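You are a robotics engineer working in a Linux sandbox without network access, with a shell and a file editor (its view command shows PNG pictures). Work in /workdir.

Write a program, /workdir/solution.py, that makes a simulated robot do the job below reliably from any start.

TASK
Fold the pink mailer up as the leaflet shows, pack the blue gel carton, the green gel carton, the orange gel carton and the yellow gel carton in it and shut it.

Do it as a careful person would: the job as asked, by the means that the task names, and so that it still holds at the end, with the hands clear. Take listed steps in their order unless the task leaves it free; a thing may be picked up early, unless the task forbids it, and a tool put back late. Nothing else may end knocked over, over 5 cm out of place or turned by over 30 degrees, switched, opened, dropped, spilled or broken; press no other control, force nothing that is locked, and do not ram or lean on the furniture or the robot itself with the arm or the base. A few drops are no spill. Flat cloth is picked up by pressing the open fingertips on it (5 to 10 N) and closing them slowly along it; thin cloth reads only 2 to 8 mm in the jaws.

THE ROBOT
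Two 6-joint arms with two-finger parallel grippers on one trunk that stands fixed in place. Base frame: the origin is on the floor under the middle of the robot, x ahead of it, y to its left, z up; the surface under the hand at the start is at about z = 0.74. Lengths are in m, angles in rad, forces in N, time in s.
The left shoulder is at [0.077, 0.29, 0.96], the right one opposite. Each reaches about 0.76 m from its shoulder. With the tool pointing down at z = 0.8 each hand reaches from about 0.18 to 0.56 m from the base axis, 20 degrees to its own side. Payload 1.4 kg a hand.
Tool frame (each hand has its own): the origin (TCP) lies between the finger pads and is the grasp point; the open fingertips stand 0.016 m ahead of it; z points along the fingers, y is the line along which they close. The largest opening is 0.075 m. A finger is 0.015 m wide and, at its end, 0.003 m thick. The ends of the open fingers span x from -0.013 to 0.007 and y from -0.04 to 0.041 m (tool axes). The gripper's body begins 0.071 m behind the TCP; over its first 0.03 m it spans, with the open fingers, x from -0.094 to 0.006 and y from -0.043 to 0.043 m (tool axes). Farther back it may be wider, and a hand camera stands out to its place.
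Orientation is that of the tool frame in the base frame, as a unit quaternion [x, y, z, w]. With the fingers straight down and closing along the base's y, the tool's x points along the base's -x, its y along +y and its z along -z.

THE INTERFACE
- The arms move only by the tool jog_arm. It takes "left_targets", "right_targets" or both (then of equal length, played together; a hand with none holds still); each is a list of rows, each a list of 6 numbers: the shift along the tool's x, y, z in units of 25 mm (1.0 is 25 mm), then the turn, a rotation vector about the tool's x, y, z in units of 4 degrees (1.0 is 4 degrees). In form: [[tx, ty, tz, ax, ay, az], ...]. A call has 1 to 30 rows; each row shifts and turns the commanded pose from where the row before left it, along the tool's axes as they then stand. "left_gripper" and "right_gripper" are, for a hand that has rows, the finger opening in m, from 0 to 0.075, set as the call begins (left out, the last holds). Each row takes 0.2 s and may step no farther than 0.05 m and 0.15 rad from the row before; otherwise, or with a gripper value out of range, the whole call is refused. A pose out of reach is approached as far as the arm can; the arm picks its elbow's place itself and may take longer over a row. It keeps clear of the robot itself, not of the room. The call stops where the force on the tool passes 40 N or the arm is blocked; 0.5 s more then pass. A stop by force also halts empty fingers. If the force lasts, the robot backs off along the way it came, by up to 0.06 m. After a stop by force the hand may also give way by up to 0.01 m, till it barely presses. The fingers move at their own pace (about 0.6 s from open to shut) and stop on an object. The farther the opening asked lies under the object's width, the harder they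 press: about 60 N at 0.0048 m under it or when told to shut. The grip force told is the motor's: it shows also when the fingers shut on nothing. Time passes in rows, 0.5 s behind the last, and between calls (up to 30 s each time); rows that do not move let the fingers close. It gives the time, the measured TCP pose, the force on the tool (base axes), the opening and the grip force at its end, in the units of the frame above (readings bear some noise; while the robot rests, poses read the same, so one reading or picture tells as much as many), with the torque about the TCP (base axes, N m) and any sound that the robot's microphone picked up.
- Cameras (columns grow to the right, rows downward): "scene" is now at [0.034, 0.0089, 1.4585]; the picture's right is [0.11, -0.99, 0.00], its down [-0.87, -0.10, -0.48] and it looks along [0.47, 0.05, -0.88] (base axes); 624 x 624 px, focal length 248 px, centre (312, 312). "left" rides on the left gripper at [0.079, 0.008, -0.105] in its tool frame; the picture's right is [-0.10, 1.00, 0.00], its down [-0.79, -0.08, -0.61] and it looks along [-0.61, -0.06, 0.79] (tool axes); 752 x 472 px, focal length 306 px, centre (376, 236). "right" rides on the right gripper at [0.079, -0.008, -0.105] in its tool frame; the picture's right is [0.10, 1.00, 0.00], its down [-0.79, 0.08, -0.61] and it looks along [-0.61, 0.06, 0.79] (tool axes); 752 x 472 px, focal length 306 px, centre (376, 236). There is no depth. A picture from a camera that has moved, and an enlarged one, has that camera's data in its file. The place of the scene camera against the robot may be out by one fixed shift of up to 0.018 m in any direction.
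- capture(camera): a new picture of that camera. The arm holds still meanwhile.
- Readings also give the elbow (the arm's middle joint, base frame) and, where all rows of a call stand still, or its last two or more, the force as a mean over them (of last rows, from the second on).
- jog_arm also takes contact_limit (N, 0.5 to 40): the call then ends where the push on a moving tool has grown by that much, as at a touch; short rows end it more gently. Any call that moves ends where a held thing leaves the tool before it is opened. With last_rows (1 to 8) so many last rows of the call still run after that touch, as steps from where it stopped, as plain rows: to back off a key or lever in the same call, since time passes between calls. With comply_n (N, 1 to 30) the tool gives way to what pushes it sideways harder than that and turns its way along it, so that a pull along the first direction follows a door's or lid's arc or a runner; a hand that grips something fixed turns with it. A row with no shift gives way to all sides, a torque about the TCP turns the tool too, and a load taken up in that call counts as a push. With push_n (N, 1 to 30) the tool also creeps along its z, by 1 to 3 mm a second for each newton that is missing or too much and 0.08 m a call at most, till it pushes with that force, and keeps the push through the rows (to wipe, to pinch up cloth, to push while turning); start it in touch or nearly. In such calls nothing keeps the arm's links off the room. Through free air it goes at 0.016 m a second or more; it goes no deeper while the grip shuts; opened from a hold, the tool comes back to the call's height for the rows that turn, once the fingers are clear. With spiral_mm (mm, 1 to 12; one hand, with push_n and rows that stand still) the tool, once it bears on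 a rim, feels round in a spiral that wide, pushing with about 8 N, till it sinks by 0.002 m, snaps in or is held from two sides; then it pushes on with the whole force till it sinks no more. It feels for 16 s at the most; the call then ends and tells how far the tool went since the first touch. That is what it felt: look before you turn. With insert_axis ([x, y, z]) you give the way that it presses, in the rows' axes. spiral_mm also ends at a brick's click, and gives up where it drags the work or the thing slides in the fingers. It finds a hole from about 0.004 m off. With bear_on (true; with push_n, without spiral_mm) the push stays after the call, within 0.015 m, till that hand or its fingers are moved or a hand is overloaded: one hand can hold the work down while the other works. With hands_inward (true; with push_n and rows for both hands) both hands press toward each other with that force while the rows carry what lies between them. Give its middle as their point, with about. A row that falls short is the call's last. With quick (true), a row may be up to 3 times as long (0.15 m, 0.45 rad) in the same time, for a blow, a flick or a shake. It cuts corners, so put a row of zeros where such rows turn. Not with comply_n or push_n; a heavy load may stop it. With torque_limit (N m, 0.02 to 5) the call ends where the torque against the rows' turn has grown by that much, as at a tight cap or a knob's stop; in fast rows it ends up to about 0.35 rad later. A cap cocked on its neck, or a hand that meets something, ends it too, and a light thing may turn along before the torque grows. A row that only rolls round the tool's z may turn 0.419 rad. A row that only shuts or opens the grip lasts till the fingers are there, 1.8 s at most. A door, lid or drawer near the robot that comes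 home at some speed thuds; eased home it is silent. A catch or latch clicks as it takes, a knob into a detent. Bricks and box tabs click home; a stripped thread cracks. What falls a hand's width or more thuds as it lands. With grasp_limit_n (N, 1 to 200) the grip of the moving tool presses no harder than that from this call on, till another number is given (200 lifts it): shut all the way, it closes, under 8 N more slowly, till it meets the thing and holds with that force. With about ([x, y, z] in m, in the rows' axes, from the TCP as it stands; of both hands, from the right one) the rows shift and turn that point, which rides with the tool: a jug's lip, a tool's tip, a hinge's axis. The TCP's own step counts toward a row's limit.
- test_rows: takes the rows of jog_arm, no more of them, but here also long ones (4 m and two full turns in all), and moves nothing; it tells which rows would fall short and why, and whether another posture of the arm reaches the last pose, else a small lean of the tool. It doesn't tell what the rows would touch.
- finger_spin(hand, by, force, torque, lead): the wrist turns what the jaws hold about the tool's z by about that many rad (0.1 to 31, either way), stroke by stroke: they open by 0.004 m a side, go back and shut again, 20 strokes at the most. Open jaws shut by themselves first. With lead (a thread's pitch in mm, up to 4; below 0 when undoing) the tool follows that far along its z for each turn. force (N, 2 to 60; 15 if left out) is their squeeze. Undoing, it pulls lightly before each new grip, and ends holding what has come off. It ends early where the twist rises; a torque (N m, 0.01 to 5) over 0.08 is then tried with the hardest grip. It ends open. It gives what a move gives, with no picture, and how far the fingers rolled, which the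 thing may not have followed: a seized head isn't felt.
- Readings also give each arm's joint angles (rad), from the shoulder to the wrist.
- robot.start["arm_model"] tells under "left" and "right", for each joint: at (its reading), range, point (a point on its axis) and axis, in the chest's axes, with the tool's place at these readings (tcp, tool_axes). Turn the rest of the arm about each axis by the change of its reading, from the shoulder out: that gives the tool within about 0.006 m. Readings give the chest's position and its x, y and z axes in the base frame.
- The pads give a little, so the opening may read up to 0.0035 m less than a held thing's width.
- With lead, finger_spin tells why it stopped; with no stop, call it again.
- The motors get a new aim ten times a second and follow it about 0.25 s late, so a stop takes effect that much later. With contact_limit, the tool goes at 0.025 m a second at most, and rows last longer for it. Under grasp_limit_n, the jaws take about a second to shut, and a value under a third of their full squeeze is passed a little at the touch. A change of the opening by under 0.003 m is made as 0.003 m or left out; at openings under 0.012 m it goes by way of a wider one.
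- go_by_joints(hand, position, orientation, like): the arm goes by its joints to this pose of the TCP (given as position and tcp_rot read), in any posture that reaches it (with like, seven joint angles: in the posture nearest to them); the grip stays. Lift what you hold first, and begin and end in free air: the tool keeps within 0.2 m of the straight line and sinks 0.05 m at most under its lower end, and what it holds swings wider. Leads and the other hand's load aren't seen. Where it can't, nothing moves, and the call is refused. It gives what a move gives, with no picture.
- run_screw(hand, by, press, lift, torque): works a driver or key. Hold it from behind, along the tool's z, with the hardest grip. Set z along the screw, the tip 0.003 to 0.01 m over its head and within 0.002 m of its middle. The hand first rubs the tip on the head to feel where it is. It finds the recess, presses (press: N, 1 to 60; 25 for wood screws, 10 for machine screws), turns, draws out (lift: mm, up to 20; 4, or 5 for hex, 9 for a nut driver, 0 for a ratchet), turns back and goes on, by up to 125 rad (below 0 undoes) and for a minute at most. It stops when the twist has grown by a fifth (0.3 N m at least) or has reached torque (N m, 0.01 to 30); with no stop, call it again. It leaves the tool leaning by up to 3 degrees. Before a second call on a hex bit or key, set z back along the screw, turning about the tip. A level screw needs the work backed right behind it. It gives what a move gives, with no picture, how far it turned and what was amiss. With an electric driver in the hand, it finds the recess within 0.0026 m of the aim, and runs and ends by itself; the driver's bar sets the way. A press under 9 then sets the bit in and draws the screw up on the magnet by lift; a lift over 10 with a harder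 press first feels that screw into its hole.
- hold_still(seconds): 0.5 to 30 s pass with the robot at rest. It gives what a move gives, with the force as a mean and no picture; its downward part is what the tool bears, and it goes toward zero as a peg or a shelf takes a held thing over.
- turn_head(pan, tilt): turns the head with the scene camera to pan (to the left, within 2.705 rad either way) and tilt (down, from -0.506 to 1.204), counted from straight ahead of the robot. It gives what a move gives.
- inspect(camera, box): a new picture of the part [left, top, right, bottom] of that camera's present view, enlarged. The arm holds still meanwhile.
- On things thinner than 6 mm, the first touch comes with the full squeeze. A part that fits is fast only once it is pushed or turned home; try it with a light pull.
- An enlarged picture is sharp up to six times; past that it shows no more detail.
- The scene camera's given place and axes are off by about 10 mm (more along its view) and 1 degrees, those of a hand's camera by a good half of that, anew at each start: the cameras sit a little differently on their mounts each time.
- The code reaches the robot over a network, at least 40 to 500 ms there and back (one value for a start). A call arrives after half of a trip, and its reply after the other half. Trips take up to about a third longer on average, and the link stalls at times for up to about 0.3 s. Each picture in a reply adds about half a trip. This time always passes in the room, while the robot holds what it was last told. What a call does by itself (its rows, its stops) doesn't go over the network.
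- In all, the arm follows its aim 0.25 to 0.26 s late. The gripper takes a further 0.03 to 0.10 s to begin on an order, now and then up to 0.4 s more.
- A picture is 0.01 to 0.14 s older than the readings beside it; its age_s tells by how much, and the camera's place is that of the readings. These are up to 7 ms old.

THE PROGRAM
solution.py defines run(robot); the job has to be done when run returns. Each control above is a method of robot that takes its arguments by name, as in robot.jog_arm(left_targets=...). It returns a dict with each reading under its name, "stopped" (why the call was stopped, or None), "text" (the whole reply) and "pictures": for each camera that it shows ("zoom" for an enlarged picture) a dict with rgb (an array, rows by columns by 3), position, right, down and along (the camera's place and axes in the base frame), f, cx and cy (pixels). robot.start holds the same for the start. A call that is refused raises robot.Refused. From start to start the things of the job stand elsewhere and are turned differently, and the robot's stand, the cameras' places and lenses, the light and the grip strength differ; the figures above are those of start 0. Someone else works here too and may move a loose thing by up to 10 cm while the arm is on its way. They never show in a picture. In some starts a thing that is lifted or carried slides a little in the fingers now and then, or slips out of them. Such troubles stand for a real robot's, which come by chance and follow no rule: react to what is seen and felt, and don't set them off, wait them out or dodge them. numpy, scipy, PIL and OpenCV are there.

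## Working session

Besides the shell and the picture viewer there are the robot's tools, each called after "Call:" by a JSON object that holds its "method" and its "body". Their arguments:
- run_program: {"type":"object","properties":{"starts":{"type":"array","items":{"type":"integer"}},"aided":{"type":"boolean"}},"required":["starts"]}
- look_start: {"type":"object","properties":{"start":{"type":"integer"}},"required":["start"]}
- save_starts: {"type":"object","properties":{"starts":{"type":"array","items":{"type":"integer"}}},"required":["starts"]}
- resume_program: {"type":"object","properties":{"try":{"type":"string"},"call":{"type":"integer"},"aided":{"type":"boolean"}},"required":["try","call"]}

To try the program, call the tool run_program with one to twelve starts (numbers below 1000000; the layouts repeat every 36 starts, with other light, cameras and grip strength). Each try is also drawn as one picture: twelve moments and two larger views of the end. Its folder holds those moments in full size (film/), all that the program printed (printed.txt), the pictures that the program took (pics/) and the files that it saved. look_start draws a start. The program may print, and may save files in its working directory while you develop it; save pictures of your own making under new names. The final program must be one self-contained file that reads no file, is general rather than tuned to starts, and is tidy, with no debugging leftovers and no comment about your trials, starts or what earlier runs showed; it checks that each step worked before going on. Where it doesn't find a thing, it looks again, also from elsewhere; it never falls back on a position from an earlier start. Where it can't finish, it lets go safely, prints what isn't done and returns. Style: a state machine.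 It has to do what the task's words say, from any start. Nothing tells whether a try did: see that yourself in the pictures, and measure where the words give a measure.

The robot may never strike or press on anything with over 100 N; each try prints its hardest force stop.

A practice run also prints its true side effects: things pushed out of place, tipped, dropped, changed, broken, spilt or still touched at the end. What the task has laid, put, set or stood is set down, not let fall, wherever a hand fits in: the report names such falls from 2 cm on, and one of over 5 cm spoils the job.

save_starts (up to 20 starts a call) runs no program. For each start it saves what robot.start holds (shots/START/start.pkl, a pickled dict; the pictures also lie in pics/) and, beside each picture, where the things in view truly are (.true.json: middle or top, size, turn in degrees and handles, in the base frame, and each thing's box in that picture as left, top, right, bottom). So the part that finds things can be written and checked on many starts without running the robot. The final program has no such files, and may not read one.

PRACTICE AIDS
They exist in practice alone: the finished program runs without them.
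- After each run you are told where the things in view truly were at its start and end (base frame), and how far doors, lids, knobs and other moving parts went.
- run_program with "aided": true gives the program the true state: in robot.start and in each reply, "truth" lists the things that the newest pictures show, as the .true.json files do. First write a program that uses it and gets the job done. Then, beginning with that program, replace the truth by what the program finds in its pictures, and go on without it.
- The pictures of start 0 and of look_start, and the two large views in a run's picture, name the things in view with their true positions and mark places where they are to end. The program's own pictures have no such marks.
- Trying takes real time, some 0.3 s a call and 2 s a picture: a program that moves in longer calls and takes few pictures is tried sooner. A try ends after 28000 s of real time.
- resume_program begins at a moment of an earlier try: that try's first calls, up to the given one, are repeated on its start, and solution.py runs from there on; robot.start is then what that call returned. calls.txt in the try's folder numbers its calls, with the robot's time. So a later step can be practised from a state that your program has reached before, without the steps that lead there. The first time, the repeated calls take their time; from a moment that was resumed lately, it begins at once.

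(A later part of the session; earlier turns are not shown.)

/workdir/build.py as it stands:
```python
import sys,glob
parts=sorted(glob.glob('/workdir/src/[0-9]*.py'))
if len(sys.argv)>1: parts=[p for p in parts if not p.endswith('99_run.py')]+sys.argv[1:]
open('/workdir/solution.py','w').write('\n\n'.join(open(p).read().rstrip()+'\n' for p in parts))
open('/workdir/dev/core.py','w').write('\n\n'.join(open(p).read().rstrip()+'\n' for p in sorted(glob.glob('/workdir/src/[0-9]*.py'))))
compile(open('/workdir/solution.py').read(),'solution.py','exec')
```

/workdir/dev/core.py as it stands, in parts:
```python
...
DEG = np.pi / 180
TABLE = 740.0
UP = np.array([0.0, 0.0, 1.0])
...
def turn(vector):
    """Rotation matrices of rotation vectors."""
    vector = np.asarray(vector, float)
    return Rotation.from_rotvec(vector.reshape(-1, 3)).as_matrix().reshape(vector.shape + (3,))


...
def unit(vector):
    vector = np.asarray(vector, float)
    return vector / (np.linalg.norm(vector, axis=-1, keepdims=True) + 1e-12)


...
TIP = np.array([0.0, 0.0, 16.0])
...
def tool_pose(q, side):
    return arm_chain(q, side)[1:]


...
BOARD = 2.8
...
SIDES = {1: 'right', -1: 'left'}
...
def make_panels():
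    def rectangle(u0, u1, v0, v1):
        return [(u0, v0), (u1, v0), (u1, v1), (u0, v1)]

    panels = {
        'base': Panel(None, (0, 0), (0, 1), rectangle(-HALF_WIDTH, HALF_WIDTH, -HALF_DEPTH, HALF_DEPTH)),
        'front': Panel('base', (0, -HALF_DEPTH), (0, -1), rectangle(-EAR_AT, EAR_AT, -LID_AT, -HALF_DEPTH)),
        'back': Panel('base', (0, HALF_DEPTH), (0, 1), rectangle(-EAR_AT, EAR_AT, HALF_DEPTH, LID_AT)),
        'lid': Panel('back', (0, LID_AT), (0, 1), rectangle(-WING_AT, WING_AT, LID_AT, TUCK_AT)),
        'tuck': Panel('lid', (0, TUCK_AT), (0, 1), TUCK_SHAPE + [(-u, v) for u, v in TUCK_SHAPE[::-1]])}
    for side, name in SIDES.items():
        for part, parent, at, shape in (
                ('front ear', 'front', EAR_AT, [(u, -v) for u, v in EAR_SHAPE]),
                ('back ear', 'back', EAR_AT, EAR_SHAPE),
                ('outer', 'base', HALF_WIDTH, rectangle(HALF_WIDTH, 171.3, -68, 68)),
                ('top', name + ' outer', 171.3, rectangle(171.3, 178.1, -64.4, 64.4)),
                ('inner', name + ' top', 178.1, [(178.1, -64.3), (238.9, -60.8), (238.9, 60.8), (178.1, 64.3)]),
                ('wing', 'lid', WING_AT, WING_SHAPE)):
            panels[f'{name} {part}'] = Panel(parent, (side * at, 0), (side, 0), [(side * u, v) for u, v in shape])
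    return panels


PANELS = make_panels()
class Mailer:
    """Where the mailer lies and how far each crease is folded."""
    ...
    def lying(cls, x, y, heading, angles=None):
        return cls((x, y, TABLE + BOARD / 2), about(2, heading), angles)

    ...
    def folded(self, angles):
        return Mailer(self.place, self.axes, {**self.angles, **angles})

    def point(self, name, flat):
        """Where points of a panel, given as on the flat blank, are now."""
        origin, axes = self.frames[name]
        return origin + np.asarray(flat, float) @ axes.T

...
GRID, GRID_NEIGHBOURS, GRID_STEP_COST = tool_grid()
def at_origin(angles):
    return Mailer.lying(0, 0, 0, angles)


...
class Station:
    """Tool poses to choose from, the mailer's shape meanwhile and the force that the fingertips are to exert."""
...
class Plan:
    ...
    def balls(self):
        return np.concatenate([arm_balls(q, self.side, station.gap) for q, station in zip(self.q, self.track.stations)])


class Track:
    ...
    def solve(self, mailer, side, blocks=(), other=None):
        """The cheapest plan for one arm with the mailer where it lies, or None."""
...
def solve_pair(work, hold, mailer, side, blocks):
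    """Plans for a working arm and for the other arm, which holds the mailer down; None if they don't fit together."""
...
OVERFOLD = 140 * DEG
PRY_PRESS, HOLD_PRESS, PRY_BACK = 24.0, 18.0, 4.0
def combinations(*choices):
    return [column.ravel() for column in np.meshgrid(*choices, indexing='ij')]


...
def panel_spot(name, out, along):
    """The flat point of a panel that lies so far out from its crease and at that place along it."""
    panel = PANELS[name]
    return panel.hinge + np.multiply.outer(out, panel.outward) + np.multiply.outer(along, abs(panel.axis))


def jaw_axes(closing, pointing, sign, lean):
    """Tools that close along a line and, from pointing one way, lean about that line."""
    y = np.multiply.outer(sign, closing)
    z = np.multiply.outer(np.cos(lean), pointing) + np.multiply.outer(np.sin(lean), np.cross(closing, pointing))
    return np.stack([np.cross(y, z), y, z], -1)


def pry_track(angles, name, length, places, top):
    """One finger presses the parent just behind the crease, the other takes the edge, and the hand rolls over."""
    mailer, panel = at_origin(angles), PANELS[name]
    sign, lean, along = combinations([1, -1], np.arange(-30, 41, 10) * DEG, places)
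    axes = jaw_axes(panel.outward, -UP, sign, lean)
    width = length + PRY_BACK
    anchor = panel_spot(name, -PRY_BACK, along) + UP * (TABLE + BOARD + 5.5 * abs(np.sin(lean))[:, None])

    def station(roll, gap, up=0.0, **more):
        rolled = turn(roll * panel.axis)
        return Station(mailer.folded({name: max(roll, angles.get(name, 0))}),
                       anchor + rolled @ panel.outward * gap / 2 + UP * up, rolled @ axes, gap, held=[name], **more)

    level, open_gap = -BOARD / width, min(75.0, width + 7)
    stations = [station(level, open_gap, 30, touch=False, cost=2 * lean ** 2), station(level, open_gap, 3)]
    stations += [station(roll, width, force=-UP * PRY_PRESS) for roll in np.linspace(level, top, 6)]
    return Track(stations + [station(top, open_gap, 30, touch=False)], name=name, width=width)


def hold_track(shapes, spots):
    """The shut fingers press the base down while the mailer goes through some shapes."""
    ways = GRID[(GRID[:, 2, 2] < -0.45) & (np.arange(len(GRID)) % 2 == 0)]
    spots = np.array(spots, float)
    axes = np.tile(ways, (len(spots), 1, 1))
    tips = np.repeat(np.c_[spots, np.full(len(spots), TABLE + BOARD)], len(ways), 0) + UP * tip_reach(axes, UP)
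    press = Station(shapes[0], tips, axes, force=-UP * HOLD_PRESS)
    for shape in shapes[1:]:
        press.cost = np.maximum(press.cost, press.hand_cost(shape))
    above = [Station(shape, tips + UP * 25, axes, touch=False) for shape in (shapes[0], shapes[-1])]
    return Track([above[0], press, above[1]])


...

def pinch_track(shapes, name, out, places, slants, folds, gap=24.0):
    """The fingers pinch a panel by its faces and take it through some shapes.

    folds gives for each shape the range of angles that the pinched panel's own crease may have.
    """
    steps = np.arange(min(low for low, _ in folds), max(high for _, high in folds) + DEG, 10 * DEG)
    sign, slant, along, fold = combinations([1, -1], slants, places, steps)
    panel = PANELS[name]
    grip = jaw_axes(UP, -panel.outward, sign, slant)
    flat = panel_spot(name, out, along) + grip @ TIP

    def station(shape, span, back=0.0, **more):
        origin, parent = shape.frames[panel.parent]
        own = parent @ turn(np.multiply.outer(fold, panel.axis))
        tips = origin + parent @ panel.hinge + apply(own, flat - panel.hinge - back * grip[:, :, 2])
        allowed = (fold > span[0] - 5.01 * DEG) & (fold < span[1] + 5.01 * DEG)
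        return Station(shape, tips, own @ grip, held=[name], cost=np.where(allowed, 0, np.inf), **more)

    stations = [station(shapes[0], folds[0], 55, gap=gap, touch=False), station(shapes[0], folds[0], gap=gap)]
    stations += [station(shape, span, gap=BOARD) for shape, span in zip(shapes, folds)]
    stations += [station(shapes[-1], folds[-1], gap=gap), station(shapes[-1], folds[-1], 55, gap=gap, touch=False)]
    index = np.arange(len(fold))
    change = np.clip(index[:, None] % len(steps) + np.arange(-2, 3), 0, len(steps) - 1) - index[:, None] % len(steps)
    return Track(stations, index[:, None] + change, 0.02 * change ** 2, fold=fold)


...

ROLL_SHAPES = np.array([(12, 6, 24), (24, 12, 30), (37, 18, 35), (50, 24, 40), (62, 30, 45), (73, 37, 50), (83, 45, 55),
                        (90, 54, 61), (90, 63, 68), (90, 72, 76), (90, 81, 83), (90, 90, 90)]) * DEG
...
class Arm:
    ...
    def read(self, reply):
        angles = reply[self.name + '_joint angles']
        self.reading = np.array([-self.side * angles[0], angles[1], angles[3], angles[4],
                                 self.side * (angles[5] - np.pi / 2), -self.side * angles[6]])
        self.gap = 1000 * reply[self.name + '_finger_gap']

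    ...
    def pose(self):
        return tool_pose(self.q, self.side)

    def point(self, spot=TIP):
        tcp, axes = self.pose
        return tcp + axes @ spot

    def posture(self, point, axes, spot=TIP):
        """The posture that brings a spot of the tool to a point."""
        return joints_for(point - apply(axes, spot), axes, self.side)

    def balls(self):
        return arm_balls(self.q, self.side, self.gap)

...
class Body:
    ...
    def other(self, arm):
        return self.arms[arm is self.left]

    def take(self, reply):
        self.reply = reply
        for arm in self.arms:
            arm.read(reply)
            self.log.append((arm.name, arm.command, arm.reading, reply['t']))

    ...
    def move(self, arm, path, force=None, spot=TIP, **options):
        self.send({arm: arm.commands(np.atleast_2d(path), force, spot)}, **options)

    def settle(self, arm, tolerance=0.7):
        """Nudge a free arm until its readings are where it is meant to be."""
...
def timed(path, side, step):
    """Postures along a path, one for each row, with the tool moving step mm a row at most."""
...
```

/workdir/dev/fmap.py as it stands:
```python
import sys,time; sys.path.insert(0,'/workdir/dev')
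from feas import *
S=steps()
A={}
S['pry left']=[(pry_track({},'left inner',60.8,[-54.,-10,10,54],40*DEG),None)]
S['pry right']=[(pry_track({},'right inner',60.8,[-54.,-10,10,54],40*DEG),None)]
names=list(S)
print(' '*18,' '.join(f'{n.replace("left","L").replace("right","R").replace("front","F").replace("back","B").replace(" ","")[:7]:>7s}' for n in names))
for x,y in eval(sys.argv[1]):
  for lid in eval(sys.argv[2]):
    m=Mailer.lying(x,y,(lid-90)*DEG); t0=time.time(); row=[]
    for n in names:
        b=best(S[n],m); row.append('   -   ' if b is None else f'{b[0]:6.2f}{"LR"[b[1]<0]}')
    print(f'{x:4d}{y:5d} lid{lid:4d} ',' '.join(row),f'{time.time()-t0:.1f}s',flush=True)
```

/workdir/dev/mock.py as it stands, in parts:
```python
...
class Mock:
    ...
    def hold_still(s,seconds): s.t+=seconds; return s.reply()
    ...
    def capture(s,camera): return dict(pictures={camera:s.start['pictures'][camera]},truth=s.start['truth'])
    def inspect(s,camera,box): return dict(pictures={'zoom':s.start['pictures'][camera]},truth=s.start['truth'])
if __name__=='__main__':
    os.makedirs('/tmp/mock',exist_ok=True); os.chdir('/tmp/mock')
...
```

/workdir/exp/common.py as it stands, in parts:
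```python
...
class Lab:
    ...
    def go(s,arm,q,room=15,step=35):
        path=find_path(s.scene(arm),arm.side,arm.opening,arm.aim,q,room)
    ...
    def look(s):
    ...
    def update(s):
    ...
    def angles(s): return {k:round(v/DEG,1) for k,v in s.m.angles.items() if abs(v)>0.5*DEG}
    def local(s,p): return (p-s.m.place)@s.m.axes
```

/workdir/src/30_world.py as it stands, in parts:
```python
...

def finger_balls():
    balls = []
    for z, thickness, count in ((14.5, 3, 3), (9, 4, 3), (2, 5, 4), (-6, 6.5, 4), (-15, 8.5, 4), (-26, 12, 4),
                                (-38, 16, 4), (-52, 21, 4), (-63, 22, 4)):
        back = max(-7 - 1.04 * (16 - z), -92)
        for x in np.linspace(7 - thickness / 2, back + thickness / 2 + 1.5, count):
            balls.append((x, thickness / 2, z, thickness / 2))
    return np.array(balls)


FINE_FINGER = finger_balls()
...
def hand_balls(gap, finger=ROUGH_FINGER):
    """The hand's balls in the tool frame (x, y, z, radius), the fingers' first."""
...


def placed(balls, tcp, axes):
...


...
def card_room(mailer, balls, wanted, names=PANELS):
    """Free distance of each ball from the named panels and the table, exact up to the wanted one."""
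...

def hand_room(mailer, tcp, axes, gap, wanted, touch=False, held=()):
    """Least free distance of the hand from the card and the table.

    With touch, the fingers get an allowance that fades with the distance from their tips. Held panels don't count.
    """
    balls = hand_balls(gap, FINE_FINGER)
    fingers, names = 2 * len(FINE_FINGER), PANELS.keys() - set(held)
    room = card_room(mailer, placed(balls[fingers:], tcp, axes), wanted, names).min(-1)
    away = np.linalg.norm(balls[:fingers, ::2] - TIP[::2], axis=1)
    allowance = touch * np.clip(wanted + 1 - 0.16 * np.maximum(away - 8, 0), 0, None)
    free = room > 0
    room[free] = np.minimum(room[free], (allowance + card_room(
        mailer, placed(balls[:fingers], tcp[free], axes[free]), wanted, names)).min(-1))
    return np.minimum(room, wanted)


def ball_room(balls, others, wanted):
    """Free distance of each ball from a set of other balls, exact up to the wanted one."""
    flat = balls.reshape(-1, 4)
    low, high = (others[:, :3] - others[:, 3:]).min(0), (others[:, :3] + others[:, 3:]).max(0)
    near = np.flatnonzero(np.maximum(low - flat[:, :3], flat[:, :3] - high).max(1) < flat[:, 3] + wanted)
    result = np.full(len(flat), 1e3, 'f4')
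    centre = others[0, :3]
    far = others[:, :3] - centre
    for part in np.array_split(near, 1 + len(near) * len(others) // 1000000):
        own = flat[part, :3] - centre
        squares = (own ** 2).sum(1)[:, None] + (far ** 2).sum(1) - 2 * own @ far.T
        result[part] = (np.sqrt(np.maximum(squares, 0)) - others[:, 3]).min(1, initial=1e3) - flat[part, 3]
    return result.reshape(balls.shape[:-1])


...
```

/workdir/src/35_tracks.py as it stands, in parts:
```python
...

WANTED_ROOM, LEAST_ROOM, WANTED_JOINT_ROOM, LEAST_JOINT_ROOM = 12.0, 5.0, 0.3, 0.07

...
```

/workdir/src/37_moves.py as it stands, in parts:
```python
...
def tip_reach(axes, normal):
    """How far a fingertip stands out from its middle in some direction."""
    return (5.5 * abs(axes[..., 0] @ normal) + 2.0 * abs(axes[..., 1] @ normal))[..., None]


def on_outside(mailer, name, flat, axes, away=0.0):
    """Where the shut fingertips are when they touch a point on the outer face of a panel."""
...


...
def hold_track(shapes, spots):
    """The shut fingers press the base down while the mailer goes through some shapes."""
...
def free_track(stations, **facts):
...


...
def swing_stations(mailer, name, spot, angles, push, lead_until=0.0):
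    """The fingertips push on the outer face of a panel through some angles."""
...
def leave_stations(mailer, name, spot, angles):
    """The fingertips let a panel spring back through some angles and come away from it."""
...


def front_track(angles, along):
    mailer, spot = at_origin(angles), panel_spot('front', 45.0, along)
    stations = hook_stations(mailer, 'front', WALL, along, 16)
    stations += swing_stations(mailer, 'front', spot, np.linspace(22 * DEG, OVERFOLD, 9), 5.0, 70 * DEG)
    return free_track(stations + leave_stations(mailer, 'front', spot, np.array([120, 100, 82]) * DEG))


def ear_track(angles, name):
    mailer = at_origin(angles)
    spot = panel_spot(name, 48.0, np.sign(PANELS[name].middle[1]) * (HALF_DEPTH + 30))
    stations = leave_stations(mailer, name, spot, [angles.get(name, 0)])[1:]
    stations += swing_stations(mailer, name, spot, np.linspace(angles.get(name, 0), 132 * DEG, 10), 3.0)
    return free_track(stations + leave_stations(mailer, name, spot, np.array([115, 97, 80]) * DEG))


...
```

```bash
cd /workdir
python3 - <<'E'
import re
p='/workdir/src/37_moves.py'; s=open(p).read()
a=s.index('def pry_track'); b=s.index('def hold_track')
s=s[:a]+'''def pry_track(angles, name, length, places, top):
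    """One finger presses the parent just behind the crease, the other takes the edge, and the hand rolls over."""
    mailer, panel = at_origin(angles), PANELS[name]
    sign, lean, along = combinations([1, -1], np.arange(-20, 21, 10) * DEG, places)
    axes = jaw_axes(panel.outward, -UP, sign, lean)
    width = length + PRY_BACK
    anchor = panel_spot(name, -PRY_BACK, along) + UP * (TABLE + BOARD + 5.5 * abs(np.sin(lean))[:, None])
    held = [other for other in PANELS if name in (other, PANELS[other].parent)]

    def station(roll, gap, up=0.0, **more):
        rolled = turn(roll * panel.axis)
        return Station(mailer.folded({name: max(roll, angles.get(name, 0))}),
                       anchor + rolled @ panel.outward * gap / 2 + UP * up, rolled @ axes, gap, held=held, **more)

    level, open_gap = -BOARD / width, width + 4
    stations = [station(level, open_gap, 30, touch=False, cost=4 * lean ** 2), station(level, open_gap, 3)]
    stations += [station(roll, width, force=-UP * PRY_PRESS) for roll in np.linspace(level, top, 6)]
    stations += [station(roll, width) for roll in (0.6 * top,)]
    return Track(stations + [station(0.6 * top, 75.0, 30, touch=False)], name=name, width=width, sign=sign)


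'''+s[b:]
a=s.index('def pinch_track'); b=s.index('ROLL_SHAPES =')
s=s[:a]+'''def wall_track(angles, wall, name, tips, slants, first):
    """The fingers pinch a wall, or an ear of it, by its faces and fold the wall over; the table holds the base."""
    mailer, tips = at_origin(angles), np.array(tips, float)
    sign, slant, index = combinations([1, -1], slants, np.arange(len(tips)))
    grip, flat = jaw_axes(UP, -PANELS[wall].outward, sign, slant), np.c_[tips[index], np.zeros(len(index))]

    def station(angle, shape=None, back=0.0, up=0.0, **more):
        pinched = mailer.folded({wall: angle})
        axes = pinched.frames[name][1] @ grip
        away = -axes[:, :, 2] if angle > first else -unit(axes[:, :, 2] * (1, 1, 0))
        return Station(shape or pinched, pinched.point(name, flat) + back * away + up * UP, axes, **more)

    held = [wall, name]
    stations = [station(first, mailer, 36, 20, gap=40.0, touch=False), station(first, mailer, 32, gap=40.0),
                station(first, mailer, gap=40.0, held=held)]
    stations += [station(angle, gap=BOARD, held=held, force=-UP * 12)
                 for angle in np.r_[np.linspace(first, OVERFOLD, 8), 110 * DEG, 83 * DEG]]
    stations += [station(83 * DEG, gap=30.0, held=held), station(83 * DEG, back=55, gap=30.0, touch=False)]
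    return Track(stations, name=wall)


'''+s[b:]
open(p,'w').write(s)
E
cat > dev/feas.py <<'E'
import sys,time,pickle; sys.path.insert(0,'/workdir/dev')
from core import *
np.set_printoptions(suppress=True,precision=1,linewidth=200)
def shapes_of(t,idx=None):
    n=len(t.stations); return [t.stations[i].mailer for i in (idx or [0,n//3,n//2,n-5,n-1])]
def grid(us,vs): return [(u,v) for u in us for v in vs]
def steps():
    S={}; A={}
    S['pry back']=[(pry_track({},'back',60.6,[-117.,117],50*DEG),None)]
    S['pry back60']=[(pry_track({},'back',60.6,[-117.,117],62*DEG),None)]
    for rest,first in((20,40),(30,50),(36,56)):
        S[f'back{rest}']=[(wall_track({'back':rest*DEG},'back',nm+' back ear',[(sd*u,v) for u in(112,124) for v in(100,)],-sd*np.arange(-80,81,10)*DEG,first*DEG),None) for sd,nm in SIDES.items()]
    S['pry front']=[(pry_track(A,'front',63,[-90.,-60,-30,0,30,60,90],50*DEG),None)]
    for rest,first in((20,40),(30,50)):
        S[f'front{rest}']=[(wall_track({'front':rest*DEG},'front','front',[(u,-100) for u in(-80,-40,0,40,80)],np.arange(-60,61,15)*DEG,first*DEG),None)]
    A['back']=83*DEG
    S['pry frontB']=[(pry_track(A,'front',63,[-90.,-60,-30,0,30,60,90],50*DEG),None)]
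    S[f'front30B']=[(wall_track({**A,'front':30*DEG},'front','front',[(u,-100) for u in(-80,-40,0,40,80)],np.arange(-60,61,15)*DEG,50*DEG),None)]
    return S
def best(opts,m,blocks=()):
    out=[]
    for t,h in opts:
        for side in(1,-1):
            if h is None:
                p=t.solve(m,side,blocks)
                if p: out.append((p.cost,side))
            else:
                p=solve_pair(t,h,m,side,blocks)
                if p: out.append((p[0].cost+p[1].cost,side))
    return min(out) if out else None
def table(S,places,lids):
    names=list(S)
    print(' '*18,' '.join(f'{n.replace("left","L").replace("right","R").replace("front","F").replace("back","B").replace(" ","")[:7]:>7s}' for n in names))
    for x,y in places:
      for lid in lids:
        m=Mailer.lying(x,y,(lid-90)*DEG); t0=time.time(); row=[]
        for n in names:
            b=best(S[n],m); row.append('   -   ' if b is None else f'{b[0]:6.2f}{"LR"[b[1]<0]}')
        print(f'{x:4d}{y:5d} lid{lid:4d} ',' '.join(row),f'{time.time()-t0:.1f}s',flush=True)
def counts(S):
    for k,o in S.items():
        print(k,[[int(np.isfinite(s.cost).sum()) for s in t.stations]+[int(np.isfinite(t.cost[0]).sum())] for t,h in o],[np.isfinite(h.cost).sum(1)[0] for t,h in o if h])
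if __name__=='__main__':
    S=steps(); counts(S); table(S,[(400,-70),(350,0),(380,80),(340,150),(300,200)],[0,30,60,90])
E
python3 build.py exp/common.py && python3 dev/feas.py
```

```text
pry back [[20, 20, 20, 20, 20, 20, 20, 20, 20, 20, 20]] []
pry back60 [[20, 20, 20, 20, 20, 20, 20, 16, 20, 20, 16]] []
back20 [[4, 3, 1, 0, 0, 0, 0, 0, 0, 0, 0, 0, 0, 0, 15, 0], [4, 3, 1, 0, 0, 0, 0, 0, 0, 0, 0, 0, 0, 0, 15, 0]] []
back30 [[5, 3, 1, 0, 0, 0, 0, 0, 0, 0, 0, 0, 0, 0, 15, 0], [5, 3, 1, 0, 0, 0, 0, 0, 0, 0, 0, 0, 0, 0, 15, 0]] []
back36 [[6, 5, 3, 0, 0, 0, 0, 0, 0, 0, 0, 0, 0, 0, 15, 0], [6, 5, 3, 0, 0, 0, 0, 0, 0, 0, 0, 0, 0, 0, 15, 0]] []
pry front [[70, 70, 70, 70, 70, 70, 70, 70, 70, 70, 70]] []
front20 [[50, 56, 50, 50, 52, 52, 52, 52, 52, 52, 50, 52, 52, 60, 80, 44]] []
front30 [[50, 56, 50, 52, 52, 52, 52, 52, 52, 52, 50, 52, 52, 60, 80, 44]] []
pry frontB [[70, 70, 70, 70, 70, 70, 70, 14, 70, 70, 14]] []
front30B [[50, 56, 50, 52, 52, 52, 52, 52, 52, 8, 0, 52, 52, 60, 80, 0]] []
                      pryB  pryB60     B20     B30     B36    pryF     F20     F30   pryFB    F30B
 400  -70 lid   0    0.12R   0.15R    -       -       -      0.27R    -       -       -       -    0.1s
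 400  -70 lid  30    0.09L   0.11L    -       -       -      0.09L    -       -       -       -    0.2s
 400  -70 lid  60    0.13L    -       -       -       -      0.10L    -       -       -       -    0.1s
 400  -70 lid  90    0.13R   0.22R    -       -       -      0.10R   0.05R   0.05R    -       -    0.1s
 350    0 lid   0    0.10R   0.12R    -       -       -       -       -       -       -       -    0.2s
 350    0 lid  30    0.08L   0.17L    -       -       -      0.09L    -       -       -       -    0.2s
 350    0 lid  60    0.14L   0.53R    -       -       -      0.09L    -      0.21L    -       -    0.2s
 350    0 lid  90     -       -       -       -       -      0.12L   0.15R   0.13R    -       -    0.2s
 380   80 lid   0    0.12L   0.14L    -       -       -      0.23L    -       -       -       -    0.1s
 380   80 lid  30    0.08L   0.10L    -       -       -      0.09L    -       -       -       -    0.1s
 380   80 lid  60    0.10L   0.16L    -       -       -      0.08L   0.09L   0.02L   0.27L    -    0.1s
 380   80 lid  90    0.14L    -       -       -       -      0.09L    -       -       -       -    0.1s
 340  150 lid   0    0.10L   0.11L    -       -       -      0.36L    -       -       -       -    0.1s
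 340  150 lid  30    0.09L   0.11L    -       -       -      0.09L    -       -       -       -    0.2s
 340  150 lid  60    0.09L   0.12L    -       -       -      0.08L    -      0.02L   0.31L    -    0.1s
 340  150 lid  90    0.09L   0.16L    -       -       -      0.08L    -      0.07L   0.24L    -    0.1s
 300  200 lid   0    0.09L   0.24L    -       -       -       -       -       -       -       -    0.2s
 300  200 lid  30    0.08L   0.11L    -       -       -      0.10L    -       -       -       -    0.2s
 300  200 lid  60    0.09L   0.11L    -       -       -      0.08L    -       -      0.29L    -    0.2s
 300  200 lid  90    0.09L   0.11L    -       -       -      0.08L   0.09L   0.02L   0.22L    -    0.1s
```

```bash
cd /workdir && python3 - <<'E'
p='/workdir/src/30_world.py'; s=open(p).read()
s=s.replace("room = card_room(mailer, placed(balls[fingers:], tcp, axes), wanted, names).min(-1)","room = card_room(mailer, placed(balls[fingers:], tcp, axes), wanted).min(-1)")
s=s.replace("Held panels don't count.","They may\n    meet the held panels anywhere.")
open(p,'w').write(s)
p='/workdir/src/37_moves.py'; s=open(p).read()
s=s.replace("    held = [wall, name]\n","    held = [other for other in PANELS if other in (wall, name, 'lid') or 'wing' in other]\n")
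a=s.index('def front_track'); b=s.index('def ear_track')
s=s[:a]+'''def stroke_track(angles, wall, way_in):
    """The fingertips come in under a wall by some flat points, and from the last of them push it over."""
    mailer, rest, way_in = at_origin(angles), angles[wall], np.c_[way_in, np.zeros(len(way_in))]
    stations = []
    for spot in way_in:
        tips = on_outside(mailer, wall, spot, GRID, 5.0)
        tips[:, 2:] = np.maximum(tips[:, 2:], TABLE + 3 + tip_reach(GRID, UP))
        if not stations:
            stations.append(Station(mailer, tips - 20 * GRID[:, :, 2], GRID, touch=False))
        stations.append(Station(mailer, tips, GRID))
    stations += swing_stations(mailer, wall, way_in[-1], np.linspace(rest, OVERFOLD, 10), 8.0)
    return free_track(stations + leave_stations(mailer, wall, way_in[-1], np.array([120, 100, 82]) * DEG))


'''+s[b:]
open(p,'w').write(s)
E
python3 build.py exp/common.py && cat > dev/f2.py <<'E'
from feas import *
S={}
for rest,first in((30,50),):
    S[f'back{rest}']=[(wall_track({'back':rest*DEG},'back',nm+' back ear',[(sd*u,v) for u in(112,124) for v in(100,)],-sd*np.arange(-80,81,10)*DEG,first*DEG),None) for sd,nm in SIDES.items()]
for rest in (20,30,40):
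  for nm,way in (('n',[(135,140),(118,134),(107,129),(99,124)]),):
    T=[stroke_track({'back':rest*DEG},'back',[(sd*u,v) for u,v in way]) for sd in (1,-1)]
    S[f'{nm}{rest}']=[(t,None) for t in T]
    S[f'{nm}{rest}h']=[(t,hold_track(shapes_of(t,[0,9,11,13,14]),grid([-90,0,90],[-115,-60])+grid([-140,140],[-50,30]))) for t in T]
counts(S); table(S,[(400,-70),(350,0),(380,80),(340,150)],[-20,0,30,60,90])
E
cd dev && python3 f2.py
```

```text
back30 [[5, 3, 5, 0, 0, 0, 0, 0, 0, 0, 0, 0, 0, 0, 15, 0], [5, 3, 5, 0, 0, 0, 0, 0, 0, 0, 0, 0, 0, 0, 15, 0]] []
n20 [[641, 863, 782, 748, 724, 859, 793, 740, 739, 713, 706, 732, 772, 855, 950, 814, 732, 705, 457, 641], [641, 863, 782, 748, 724, 859, 793, 740, 739, 713, 706, 732, 772, 855, 950, 814, 732, 705, 457, 641]] []
n20h [[641, 863, 782, 748, 724, 859, 793, 740, 739, 713, 706, 732, 772, 855, 950, 814, 732, 705, 457, 641], [641, 863, 782, 748, 724, 859, 793, 740, 739, 713, 706, 732, 772, 855, 950, 814, 732, 705, 457, 641]] [np.int64(512), np.int64(512)]
n30 [[706, 888, 790, 725, 689, 819, 747, 726, 709, 704, 714, 741, 788, 860, 950, 814, 732, 705, 457, 702], [706, 888, 790, 725, 689, 819, 747, 726, 709, 704, 714, 741, 788, 860, 950, 814, 732, 705, 457, 702]] []
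n30h [[706, 888, 790, 725, 689, 819, 747, 726, 709, 704, 714, 741, 788, 860, 950, 814, 732, 705, 457, 702], [706, 888, 790, 725, 689, 819, 747, 726, 709, 704, 714, 741, 788, 860, 950, 814, 732, 705, 457, 702]] [np.int64(514), np.int64(514)]
n40 [[799, 912, 785, 690, 635, 753, 729, 726, 713, 718, 730, 754, 801, 870, 950, 814, 732, 705, 457, 764], [799, 912, 785, 690, 635, 753, 729, 726, 713, 718, 730, 754, 801, 870, 950, 814, 732, 705, 457, 764]] []
n40h [[799, 912, 785, 690, 635, 753, 729, 726, 713, 718, 730, 754, 801, 870, 950, 814, 732, 705, 457, 764], [799, 912, 785, 690, 635, 753, 729, 726, 713, 718, 730, 754, 801, 870, 950, 814, 732, 705, 457, 764]] [np.int64(514), np.int64(514)]
                       B30     n20    n20h     n30    n30h     n40    n40h
 400  -70 lid -20     -      0.13R   0.17R   0.11R   0.15R   0.12R   0.16R 1.5s
 400  -70 lid   0     -      0.14L   0.17L   0.11L   0.14L   0.12L   0.15L 1.4s
 400  -70 lid  30     -      0.14L   0.17L   0.15L   0.18L   0.15L   0.17L 0.9s
 400  -70 lid  60     -      0.27R    -      0.28R    -      0.28R    -    2.9s
 400  -70 lid  90     -       -       -       -       -       -       -    1.6s
 350    0 lid -20     -      0.13R   0.17R   0.11R   0.15R   0.12R   0.16R 1.4s
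 350    0 lid   0     -      0.13R   0.17R   0.11L   0.16R   0.12L   0.16R 1.3s
 350    0 lid  30     -      0.13L   0.16L   0.11L   0.14L   0.12L   0.15L 1.0s
 350    0 lid  60     -       -       -       -       -       -       -    0.3s
 350    0 lid  90     -       -       -       -       -       -       -    1.6s
 380   80 lid -20     -      0.13R   0.16R   0.12R   0.15R   0.12R   0.15R 1.0s
 380   80 lid   0     -      0.13R   0.17R   0.11R   0.15R   0.12R   0.16R 1.5s
 380   80 lid  30     -      0.13L   0.16L   0.11L   0.15L   0.12L   0.15L 0.9s
 380   80 lid  60     -       -       -       -       -       -       -    0.3s
 380   80 lid  90     -       -       -       -       -       -       -    1.1s
 340  150 lid -20     -      0.14R   0.19R   0.15R   0.19R   0.15R   0.19R 0.8s
 340  150 lid   0     -      0.13R   0.17R   0.11R   0.15R   0.12R   0.16R 1.3s
 340  150 lid  30     -      0.13L   0.17L   0.11L   0.16L   0.12L   0.16L 0.9s
 340  150 lid  60     -       -       -       -       -       -       -    0.5s
 340  150 lid  90     -       -       -       -       -       -       -    0.9s
```

```bash
cd /workdir && python3 - <<'E'
p='/workdir/src/30_world.py'; s=open(p).read()
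a=s.index('def hand_room'); b=s.index('def ball_room')
s=s[:a]+'''def hand_room(mailer, tcp, axes, gap, wanted, touch=False, held=()):
    """Least free distance of the hand from the card and the table; the fingers may meet the held panels.

    With touch, the distance of a finger's part counts the more, the nearer that part is to the tip.
    """
    balls = hand_balls(gap, FINE_FINGER)
    fingers = 2 * len(FINE_FINGER)
    room = card_room(mailer, placed(balls[fingers:], tcp, axes), wanted).min(-1)
    free = room > 0
    finger_room = card_room(mailer, placed(balls[:fingers], tcp[free], axes[free]), wanted, PANELS.keys() - set(held))
    if touch:
        share = np.clip((np.linalg.norm(balls[:fingers, ::2] - TIP[::2], axis=1) - 8) / 75, 0, 1)
        least, enough = -1.3 + share * (LEAST_ROOM + 1.3), -0.8 + share * (WANTED_ROOM + 0.8)
        finger_room = LEAST_ROOM + (finger_room - least) * (WANTED_ROOM - LEAST_ROOM) / (enough - least)
    room[free] = np.minimum(room[free], finger_room.min(-1))
    return np.minimum(room, wanted)


'''+s[b:]
s=s.replace("def finger_balls():","WANTED_ROOM, LEAST_ROOM = 12.0, 5.0\n\n\ndef finger_balls():")
s=s.replace("""((14.5, 3, 3), (9, 4, 3), (2, 5, 4), (-6, 6.5, 4), (-15, 8.5, 4), (-26, 12, 4),
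                                (-38, 16, 4), (-52, 21, 4), (-63, 22, 4))""","""((14.5, 3, 3), (11, 3.5, 3), (7, 4.3, 3), (2, 5, 4), (-4, 6.2, 4), (-11, 7.7, 4),
                                (-19, 9.8, 4), (-28, 12.5, 4), (-39, 16, 4), (-52, 21, 4), (-63, 22, 4))""")
open(p,'w').write(s)
p='/workdir/src/35_tracks.py'; s=open(p).read()
s=s.replace("WANTED_ROOM, LEAST_ROOM, WANTED_JOINT_ROOM, LEAST_JOINT_ROOM = 12.0, 5.0, 0.3, 0.07","WANTED_JOINT_ROOM, LEAST_JOINT_ROOM = 0.3, 0.07")
open(p,'w').write(s)
p='/workdir/src/37_moves.py'; s=open(p).read()
s=s.replace('''    return (5.5 * abs(axes[..., 0] @ normal) + 2.0 * abs(axes[..., 1] @ normal))[..., None]''','''    x, y, z = np.moveaxis(normal @ axes, -1, 0)
    return (5.0 * abs(x) + 1.5 * abs(y) + 1.5 * (1 + z))[..., None]''')
open(p,'w').write(s)
E
python3 build.py exp/common.py && cd dev && python3 f2.py
```

```text
back30 [[5, 3, 5, 0, 0, 0, 0, 0, 0, 0, 0, 0, 0, 0, 15, 0], [5, 3, 5, 0, 0, 0, 0, 0, 0, 0, 0, 0, 0, 0, 15, 0]] []
n20 [[520, 380, 23, 0, 0, 0, 0, 16, 95, 208, 347, 503, 644, 800, 922, 730, 503, 294, 464, 0], [520, 380, 23, 0, 0, 0, 0, 16, 95, 208, 347, 503, 644, 800, 922, 730, 503, 294, 464, 0]] []
n20h [[520, 380, 23, 0, 0, 0, 0, 16, 95, 208, 347, 503, 644, 800, 922, 730, 503, 294, 464, 0], [520, 380, 23, 0, 0, 0, 0, 16, 95, 208, 347, 503, 644, 800, 922, 730, 503, 294, 464, 0]] [np.int64(500), np.int64(500)]
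n30 [[584, 422, 42, 1, 0, 0, 3, 64, 146, 257, 397, 541, 674, 818, 922, 730, 503, 294, 464, 0], [584, 422, 42, 1, 0, 0, 3, 64, 146, 257, 397, 541, 674, 818, 922, 730, 503, 294, 464, 0]] []
n30h [[584, 422, 42, 1, 0, 0, 3, 64, 146, 257, 397, 541, 674, 818, 922, 730, 503, 294, 464, 0], [584, 422, 42, 1, 0, 0, 3, 64, 146, 257, 397, 541, 674, 818, 922, 730, 503, 294, 464, 0]] [np.int64(504), np.int64(504)]
n40 [[654, 493, 65, 7, 2, 0, 39, 115, 208, 320, 458, 571, 702, 824, 922, 730, 503, 294, 464, 0], [654, 493, 65, 7, 2, 0, 39, 115, 208, 320, 458, 571, 702, 824, 922, 730, 503, 294, 464, 0]] []
n40h [[654, 493, 65, 7, 2, 0, 39, 115, 208, 320, 458, 571, 702, 824, 922, 730, 503, 294, 464, 0], [654, 493, 65, 7, 2, 0, 39, 115, 208, 320, 458, 571, 702, 824, 922, 730, 503, 294, 464, 0]] [np.int64(504), np.int64(504)]
                       B30     n20    n20h     n30    n30h     n40    n40h
 400  -70 lid -20     -       -       -       -       -       -       -    0.1s
 400  -70 lid   0     -       -       -       -       -       -       -    0.1s
 400  -70 lid  30     -       -       -       -       -       -       -    0.1s
 400  -70 lid  60     -       -       -       -       -       -       -    0.1s
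 400  -70 lid  90     -       -       -       -       -       -       -    0.1s
 350    0 lid -20     -       -       -       -       -       -       -    0.1s
 350    0 lid   0     -       -       -       -       -       -       -    0.1s
 350    0 lid  30     -       -       -       -       -       -       -    0.1s
 350    0 lid  60     -       -       -       -       -       -       -    0.1s
 350    0 lid  90     -       -       -       -       -       -       -    0.1s
 380   80 lid -20     -       -       -       -       -       -       -    0.1s
 380   80 lid   0     -       -       -       -       -       -       -    0.1s
 380   80 lid  30     -       -       -       -       -       -       -    0.1s
 380   80 lid  60     -       -       -       -       -       -       -    0.1s
 380   80 lid  90     -       -       -       -       -       -       -    0.1s
 340  150 lid -20     -       -       -       -       -       -       -    0.1s
 340  150 lid   0     -       -       -       -       -       -       -    0.1s
 340  150 lid  30     -       -       -       -       -       -       -    0.1s
 340  150 lid  60     -       -       -       -       -       -       -    0.1s
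 340  150 lid  90     -       -       -       -       -       -       -    0.1s
```

```bash
cd /workdir && cat > exp/pry.py <<'E'
def pry(lab,arm,name,length,places,top=50,press=26,squeeze=20,speed=2.0,parts=5,dwell=8,pic=False):
    b=lab.body; m=lab.m; P=PANELS[name]
    plan=pry_track(m.angles,name,length,places,top*DEG).solve(m,arm.side,lab.props,b.other(arm).balls())
    if plan is None: print(name,'no plan'); return
    T=plan.track; w=plan.ways[0]; sg=T.facts['sign'][w]; width=T.facts['width']
    out=m.way(P.parent,P.outward); ax=m.way(P.parent,P.axis)
    tcp,R0=tool_pose(plan.q[2],arm.side); A=np.array([0,-sg*width/2,16.]); pivot=tcp+R0@A
    print(name,arm.name,'sg',sg,'lean',round(np.arcsin(R0[:,2]@ax)/DEG),'at',lab.local(pivot),'press',press,'squeeze',squeeze)
    def say(tag):
        lab.update(); r=b.reply; a=np.array([0,-sg*arm.gap/2,16]); B=a*(1,-1,1); loc=lambda p:np.array([(p-pivot)@out-PRY_BACK,(p-pivot)@ax,p[2]-TABLE])
        print(f' {tag:6s} t {r["t"]:.0f} gap {arm.gap:.1f} f {r[arm.name+"_finger_force"]} A',loc(arm.point(a)),'B',loc(arm.point(B)),'roll %.0f'%(np.arcsin(sg*arm.pose[1][2,1])/DEG),'F',np.array(r[arm.name+'_wrist_force'])@np.c_[out,ax,UP],lab.angles(),(lab.m.place-m.place)@np.c_[out,ax])
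    arm.opening=T.stations[0].gap; lab.go(arm,plan.q[0]); b.move(arm,timed(plan.q[:2],arm.side,8)); b.settle(arm)
    q0=plan.q[2]; mid=TIP
    b.move(arm,[q0]*3,-UP*4,mid)
    arm.opening=width-1; b.move(arm,[q0]*3,-UP*4,mid); say('near')
    b.move(arm,[q0]*4,-UP*press*np.array([[.4],[.7],[1],[1]]),A*0.7+mid*0.3); say('press')
    arm.opening=0; b.move(arm,[q0]*8,-UP*press,A*0.7+mid*0.3,grasp_limit_n=squeeze); say('shut')
    rolls=np.arange(0,top+2.7,speed)*DEG
    qs=arm.posture(pivot,turn(np.multiply.outer(rolls,ax))@R0,A)
    for part in np.array_split(qs,parts):
        b.move(arm,part,-UP*press,A); say('roll')
        if arm.gap<width-12: break
    else:
        if pic: lab.robot.capture(camera=arm.name); lab.look()
        b.take(lab.robot.hold_still(seconds=dwell)); say('held')
        b.move(arm,qs[::-3][:int(len(qs)*0.4/3)+1],-UP*press,A)
    arm.opening=75; b.move(arm,[arm.aim]*4,-UP*press*np.array([[1],[1],[.5],[0]]),A,grasp_limit_n=200)
    q=arm.posture(arm.point()-arm.pose[1][:,2]*35,arm.pose[1]); b.move(arm,timed([arm.aim,q],arm.side,10)); say('off')
E
cat > exp/a.py <<'E'
def run(robot):
    lab=Lab(robot); b=lab.body
    for arm in b.arms: lab.go(arm,lab.park[arm])
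    lab.look()
    for name,length,places in (('front',63,[-90.,-60,-30,0,30,60,90]),('back',60.6,[-117.,117])):
        best=min(b.arms,key=lambda a:getattr(pry_track(lab.m.angles,name,length,places,50*DEG).solve(lab.m,a.side,lab.props),'cost',9))
        pry(lab,best,name,length,places,pic=True)
        lab.go(best,lab.park[best]); lab.look()
E
python3 build.py exp/common.py exp/pry.py exp/a.py && python3 dev/mock.py 7 | cut -c1-150
```

```text
front left sg -1 lean -20 at [-60.  -62.5   3.3] press 26 squeeze 20
 near   t 18 gap 66.0 f 0.0 A [-1.   8.4 -5. ] B [65.   8.4 -7.1] roll -2 F [-0.1  1.   0.2] {} [0. 0.]
 press  t 19 gap 66.0 f 0.0 A [ 33.   89.6 -58. ] B [ 98.6  89.  -51.3] roll 6 F [-0.1  1.   0.2] {} [0. 0.]
 shut   t 21 gap 0.0 f 0.0 A [ 65.8  89.3 -54.7] B [ 65.8  89.3 -54.7] roll 6 F [-0.1  1.   0.2] {} [0. 0.]
 roll   t 23 gap 0.0 f 0.0 A [ 61.9  87.8 -48.3] B [ 61.9  87.8 -48.3] roll 13 F [-0.1  1.   0.2] {} [0. 0.]
 off    t 26 gap 75.0 f 0.0 A [-9.3 19.1 26.7] B [64.8 18.8 37.8] roll 8 F [-0.1  1.   0.2] {} [0. 0.]
back left sg 1 lean 20 at [-117.    62.5    3.3] press 26 squeeze 20
 near   t 41 gap 63.6 f 0.0 A [-12.   -8.6  -6.7] B [ 51.5  -8.6 -11.4] roll -4 F [ 0.1 -1.   0.2] {} [0. 0.]
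 press  t 43 gap 63.6 f 0.0 A [-38.6 -58.  -62.7] B [ 24.4 -59.1 -71.1] roll -8 F [ 0.1 -1.   0.2] {} [0. 0.]
 shut   t 45 gap 0.0 f 0.0 A [ -7.1 -58.5 -66.9] B [ -7.1 -58.5 -66.9] roll -8 F [ 0.1 -1.   0.2] {} [0. 0.]
 roll   t 47 gap 0.0 f 0.0 A [-23.5 -73.6 -60.6] B [-23.5 -73.6 -60.6] roll -2 F [ 0.1 -1.   0.2] {} [0. 0.]
 off    t 50 gap 75.0 f 0.0 A [-15.1 -18.1  32.9] B [ 59.2 -18.4  43. ] roll 8 F [ 0.1 -1.   0.2] {} [0. 0.]
start 7 sim 56 calls 24 cpu 0.3
```

Call:
{"method": "run_program", "body": {"starts": [7], "aided": true}}

```text
start 7: the program crashed; ended at 117 s after 47 calls; force stops 0; side effects: box left back ear is still touched; box left side is still touched; picture: runs/021_start7/film.png
truly, at the start (base frame, m): pink mailer middle [0.402, -0.069, 0.741], turned -71.0 degrees; blue gel carton middle [0.419, -0.454, 0.766], turned -90.0 degrees; pink mailer inside top [0.406, -0.068, 0.743], turned -71.0 degrees; green gel carton middle [0.489, -0.457, 0.766], turned -95.0 degrees; orange gel carton middle [0.559, -0.461, 0.766], turned -92.0 degrees; yellow gel carton middle [0.629, -0.465, 0.766], turned -96.0 degrees; pink mailer front wall middle [0.309, -0.1, 0.741], turned to 0.0 degrees (shut 90.0, open 0.0); pink mailer left front ear middle [0.267, 0.028, 0.741], turned to -0.0 degrees (shut 90.0, open 0.0); pink mailer left outer wall middle [0.357, 0.064, 0.741], turned to 0.0 degrees (shut 90.0, open 0.0); pink mailer left wall top middle [0.346, 0.097, 0.741], turned to 0.0 degrees (shut 90.0, open 0.0); pink mailer left inner wall middle [0.335, 0.129, 0.741], turned to 0.0 degrees (shut 90.0, open 0.0); pink mailer right front ear middle [0.353, -0.227, 0.741], turned to -0.0 degrees (shut 90.0, open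 0.0); pink mailer back wall middle [0.495, -0.038, 0.741], turned to -0.0 degrees (shut 90.0, open 0.0); pink mailer left back ear middle [0.451, 0.09, 0.741], turned to 0.0 degrees (shut 90.0, open 0.0); pink mailer right outer wall middle [0.446, -0.202, 0.741], turned to 0.0 degrees (shut 90.0, open 0.0); pink mailer right wall top middle [0.458, -0.235, 0.741], turned to 0.0 degrees (shut 90.0, open 0.0)
truly, at the end (base frame, m): pink mailer middle [0.41, -0.071, 0.743], turned -70.0 degrees; blue gel carton middle [0.419, -0.454, 0.766], turned -90.0 degrees; pink mailer inside top [0.414, -0.07, 0.745], turned -70.0 degrees; green gel carton middle [0.489, -0.457, 0.766], turned -95.0 degrees; orange gel carton middle [0.559, -0.461, 0.766], turned -92.0 degrees; yellow gel carton middle [0.629, -0.465, 0.766], turned -96.0 degrees; pink mailer left back ear middle [0.452, 0.087, 0.761], turned to -3.7 degrees (shut 90.0, open 0.0); pink mailer left outer wall middle [0.363, 0.06, 0.743], turned to -4.0 degrees (shut 90.0, open 0.0); pink mailer left lid wing middle [0.534, 0.1, 0.817], turned to 0.0 degrees (shut 90.0, open 0.0); pink mailer left wall top middle [0.351, 0.093, 0.742], turned to 1.9 degrees (shut 90.0, open 0.0); pink mailer left inner wall middle [0.339, 0.125, 0.742], turned to 1.3 degrees (shut 90.0, open 0.0); pink mailer back wall middle [0.498, -0.04, 0.761], turned to 33.4 degrees (shut 90.0, open 0.0); pink mailer lid middle [0.573, -0.014, 0.814], turned to 0.0 degrees (shut 90.0, open 0.0); pink mailer left front ear middle [0.276, 0.024, 0.759], turned to -0.0 degrees (shut 90.0, open 0.0); pink mailer front wall middle [0.321, -0.104, 0.757], turned to 26.2 degrees (shut 90.0, open 0.0); pink mailer tuck flap middle [0.647, 0.011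, 0.865], turned to -0.0 degrees (shut 90.0, open 0.0)
truly, parts that move: pink mailer front wall turns from 90 (shut) to 0 (open) degrees: 0 at the start, 0 to 50.6 on the way, 26.2 at the end; pink mailer left front ear turns from 90 (shut) to 0 (open) degrees: -0 at the start, -0 to -0 on the way, -0 at the end; pink mailer left outer wall turns from 90 (shut) to 0 (open) degrees: 0 at the start, -4 to 0.1 on the way, -4 at the end; pink mailer left wall top turns from 90 (shut) to 0 (open) degrees: 0 at the start, 0 to 1.9 on the way, 1.9 at the end; pink mailer left inner wall turns from 90 (shut) to 0 (open) degrees: 0 at the start, 0 to 1.3 on the way, 1.3 at the end; pink mailer right front ear turns from 90 (shut) to 0 (open) degrees: -0 at the start, -0 to -0 on the way, -0 at the end; pink mailer back wall turns from 90 (shut) to 0 (open) degrees: -0 at the start, -0.1 to 48.7 on the way, 33.4 at the end; pink mailer left back ear turns from 90 (shut) to 0 (open) degrees: 0 at the start, -3.7 to 0 on the way, -3.7 at the end
[-17.6  12.   31.9] B [45.1 12.  72.8] roll 33 F [ 0.6  0.1 -2.1] {'front': 26.2} [-0.3  0.1]
back left sg 1 lean 20 at [-117.    62.5    3.3] press 26 squeeze 20
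 near   t 88 gap 63.8 f 0.6 A [-4.2 -2.9  3.2] B [59.5 -3.1  0.4] roll -2 F [-1.  -1.5  3.6] {'front': 26.2} [ 0.2 -0.3]
 press  t 89 gap 63.8 f 0.1 A [-5.6 -6.9 -1.2] B [58.2 -7.1 -3.6] roll -2 F [ 0.7  1.1 24.1] {'front': 26.2} [ 0.2 -0.3]
 shut   t 94 gap 54.7 f 18.6 A [ 2.7 -5.7 -1.7] B [57.4 -6.2 -3. ] roll -1 F [ 0.3 -0.1 23.1] {'front': 26.2} [ 0.3 -0.7]
 roll   t 96 gap 54.7 f 18.4 A [-0.2 -6.7 -1.8] B [54.1 -7.   4.7] roll 7 F [ 3.4  1.8 21.7] {'front': 26.2, 'back': 8.1} [ 0.3 -0.7]
 roll   t 98 gap 54.7 f 18.0 A [-2.8 -8.  -2.3] B [49.3 -8.  14.4] roll 18 F [ 4.4  1.2 19.5] {'front': 26.2, 'back': 19.4, 'left back ear': -1.3} [ 0.3 -0.7]
 roll   t 100 gap 54.7 f 17.3 A [-4.  -8.5 -2.9] B [44.5 -8.4 22.4] roll 27 F [ 4.7  1.1 19.6] {'front': 26.2, 'back': 29.3, 'left back ear': -2.0} [ 0.3 -0.7]
 roll   t 102 gap 54.7 f 17.0 A [-5.6 -9.3 -5.4] B [38.3 -8.7 27.3] roll 37 F [ 3.8  1.  23.4] {'front': 26.2, 'back': 38.8, 'left back ear': -2.7} [ 0.3 -0.7]
 roll   t 104 gap 54.7 f 17.6 A [-6.2 -9.  -5.9] B [31.4 -8.1 33.9] roll 47 F [ 2.3  1.  23.2] {'front': 26.2, 'back': 48.6, 'left back ear': -3.5, 'left top': 0.7} [ 0.3 -0.7]
 held   t 115 gap 54.7 f 17.1 A [-5.8 -8.9 -5.5] B [31.7 -8.  34.3] roll 47 F [ 3.8  1.9 23. ] {'front': 26.2, 'back': 48.7, 'left back ear': -3.4, 'left top': 0.8} [ 0.3 -0.7]
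Traceback (most recent call last):
  File "solution.py", line 970, in run
    pry(lab,best,name,length,places,pic=True)
    ~~~^^^^^^^^^^^^^^^^^^^^^^^^^^^^^^^^^^^^^^
  File "solution.py", line 959, in pry
    b.move(arm,qs[::-3][:int(len(qs)*0.4/3)+1],-UP*press,A)
    ~~~~~~^^^^^^^^^^^^^^^^^^^^^^^^^^^^^^^^^^^^^^^^^^^^^^^^^
  File "solution.py", line 843, in move
    self.send({arm: arm.commands(np.atleast_2d(path), force, spot)}, **options)
    ~~~~~~~~~^^^^^^^^^^^^^^^^^^^^^^^^^^^^^^^^^^^^^^^^^^^^^^^^^^^^^^^^^^^^^^^^^^
  File "solution.py", line 876, in send
    raise Trouble(f"the arm was stopped: {self.reply['stopped'] or self.reply['text']}")
<run_path>.Trouble: the arm was stopped: stopped in row 4 (left hand): the arm was blocked; the commanded pose is now the measured one
```

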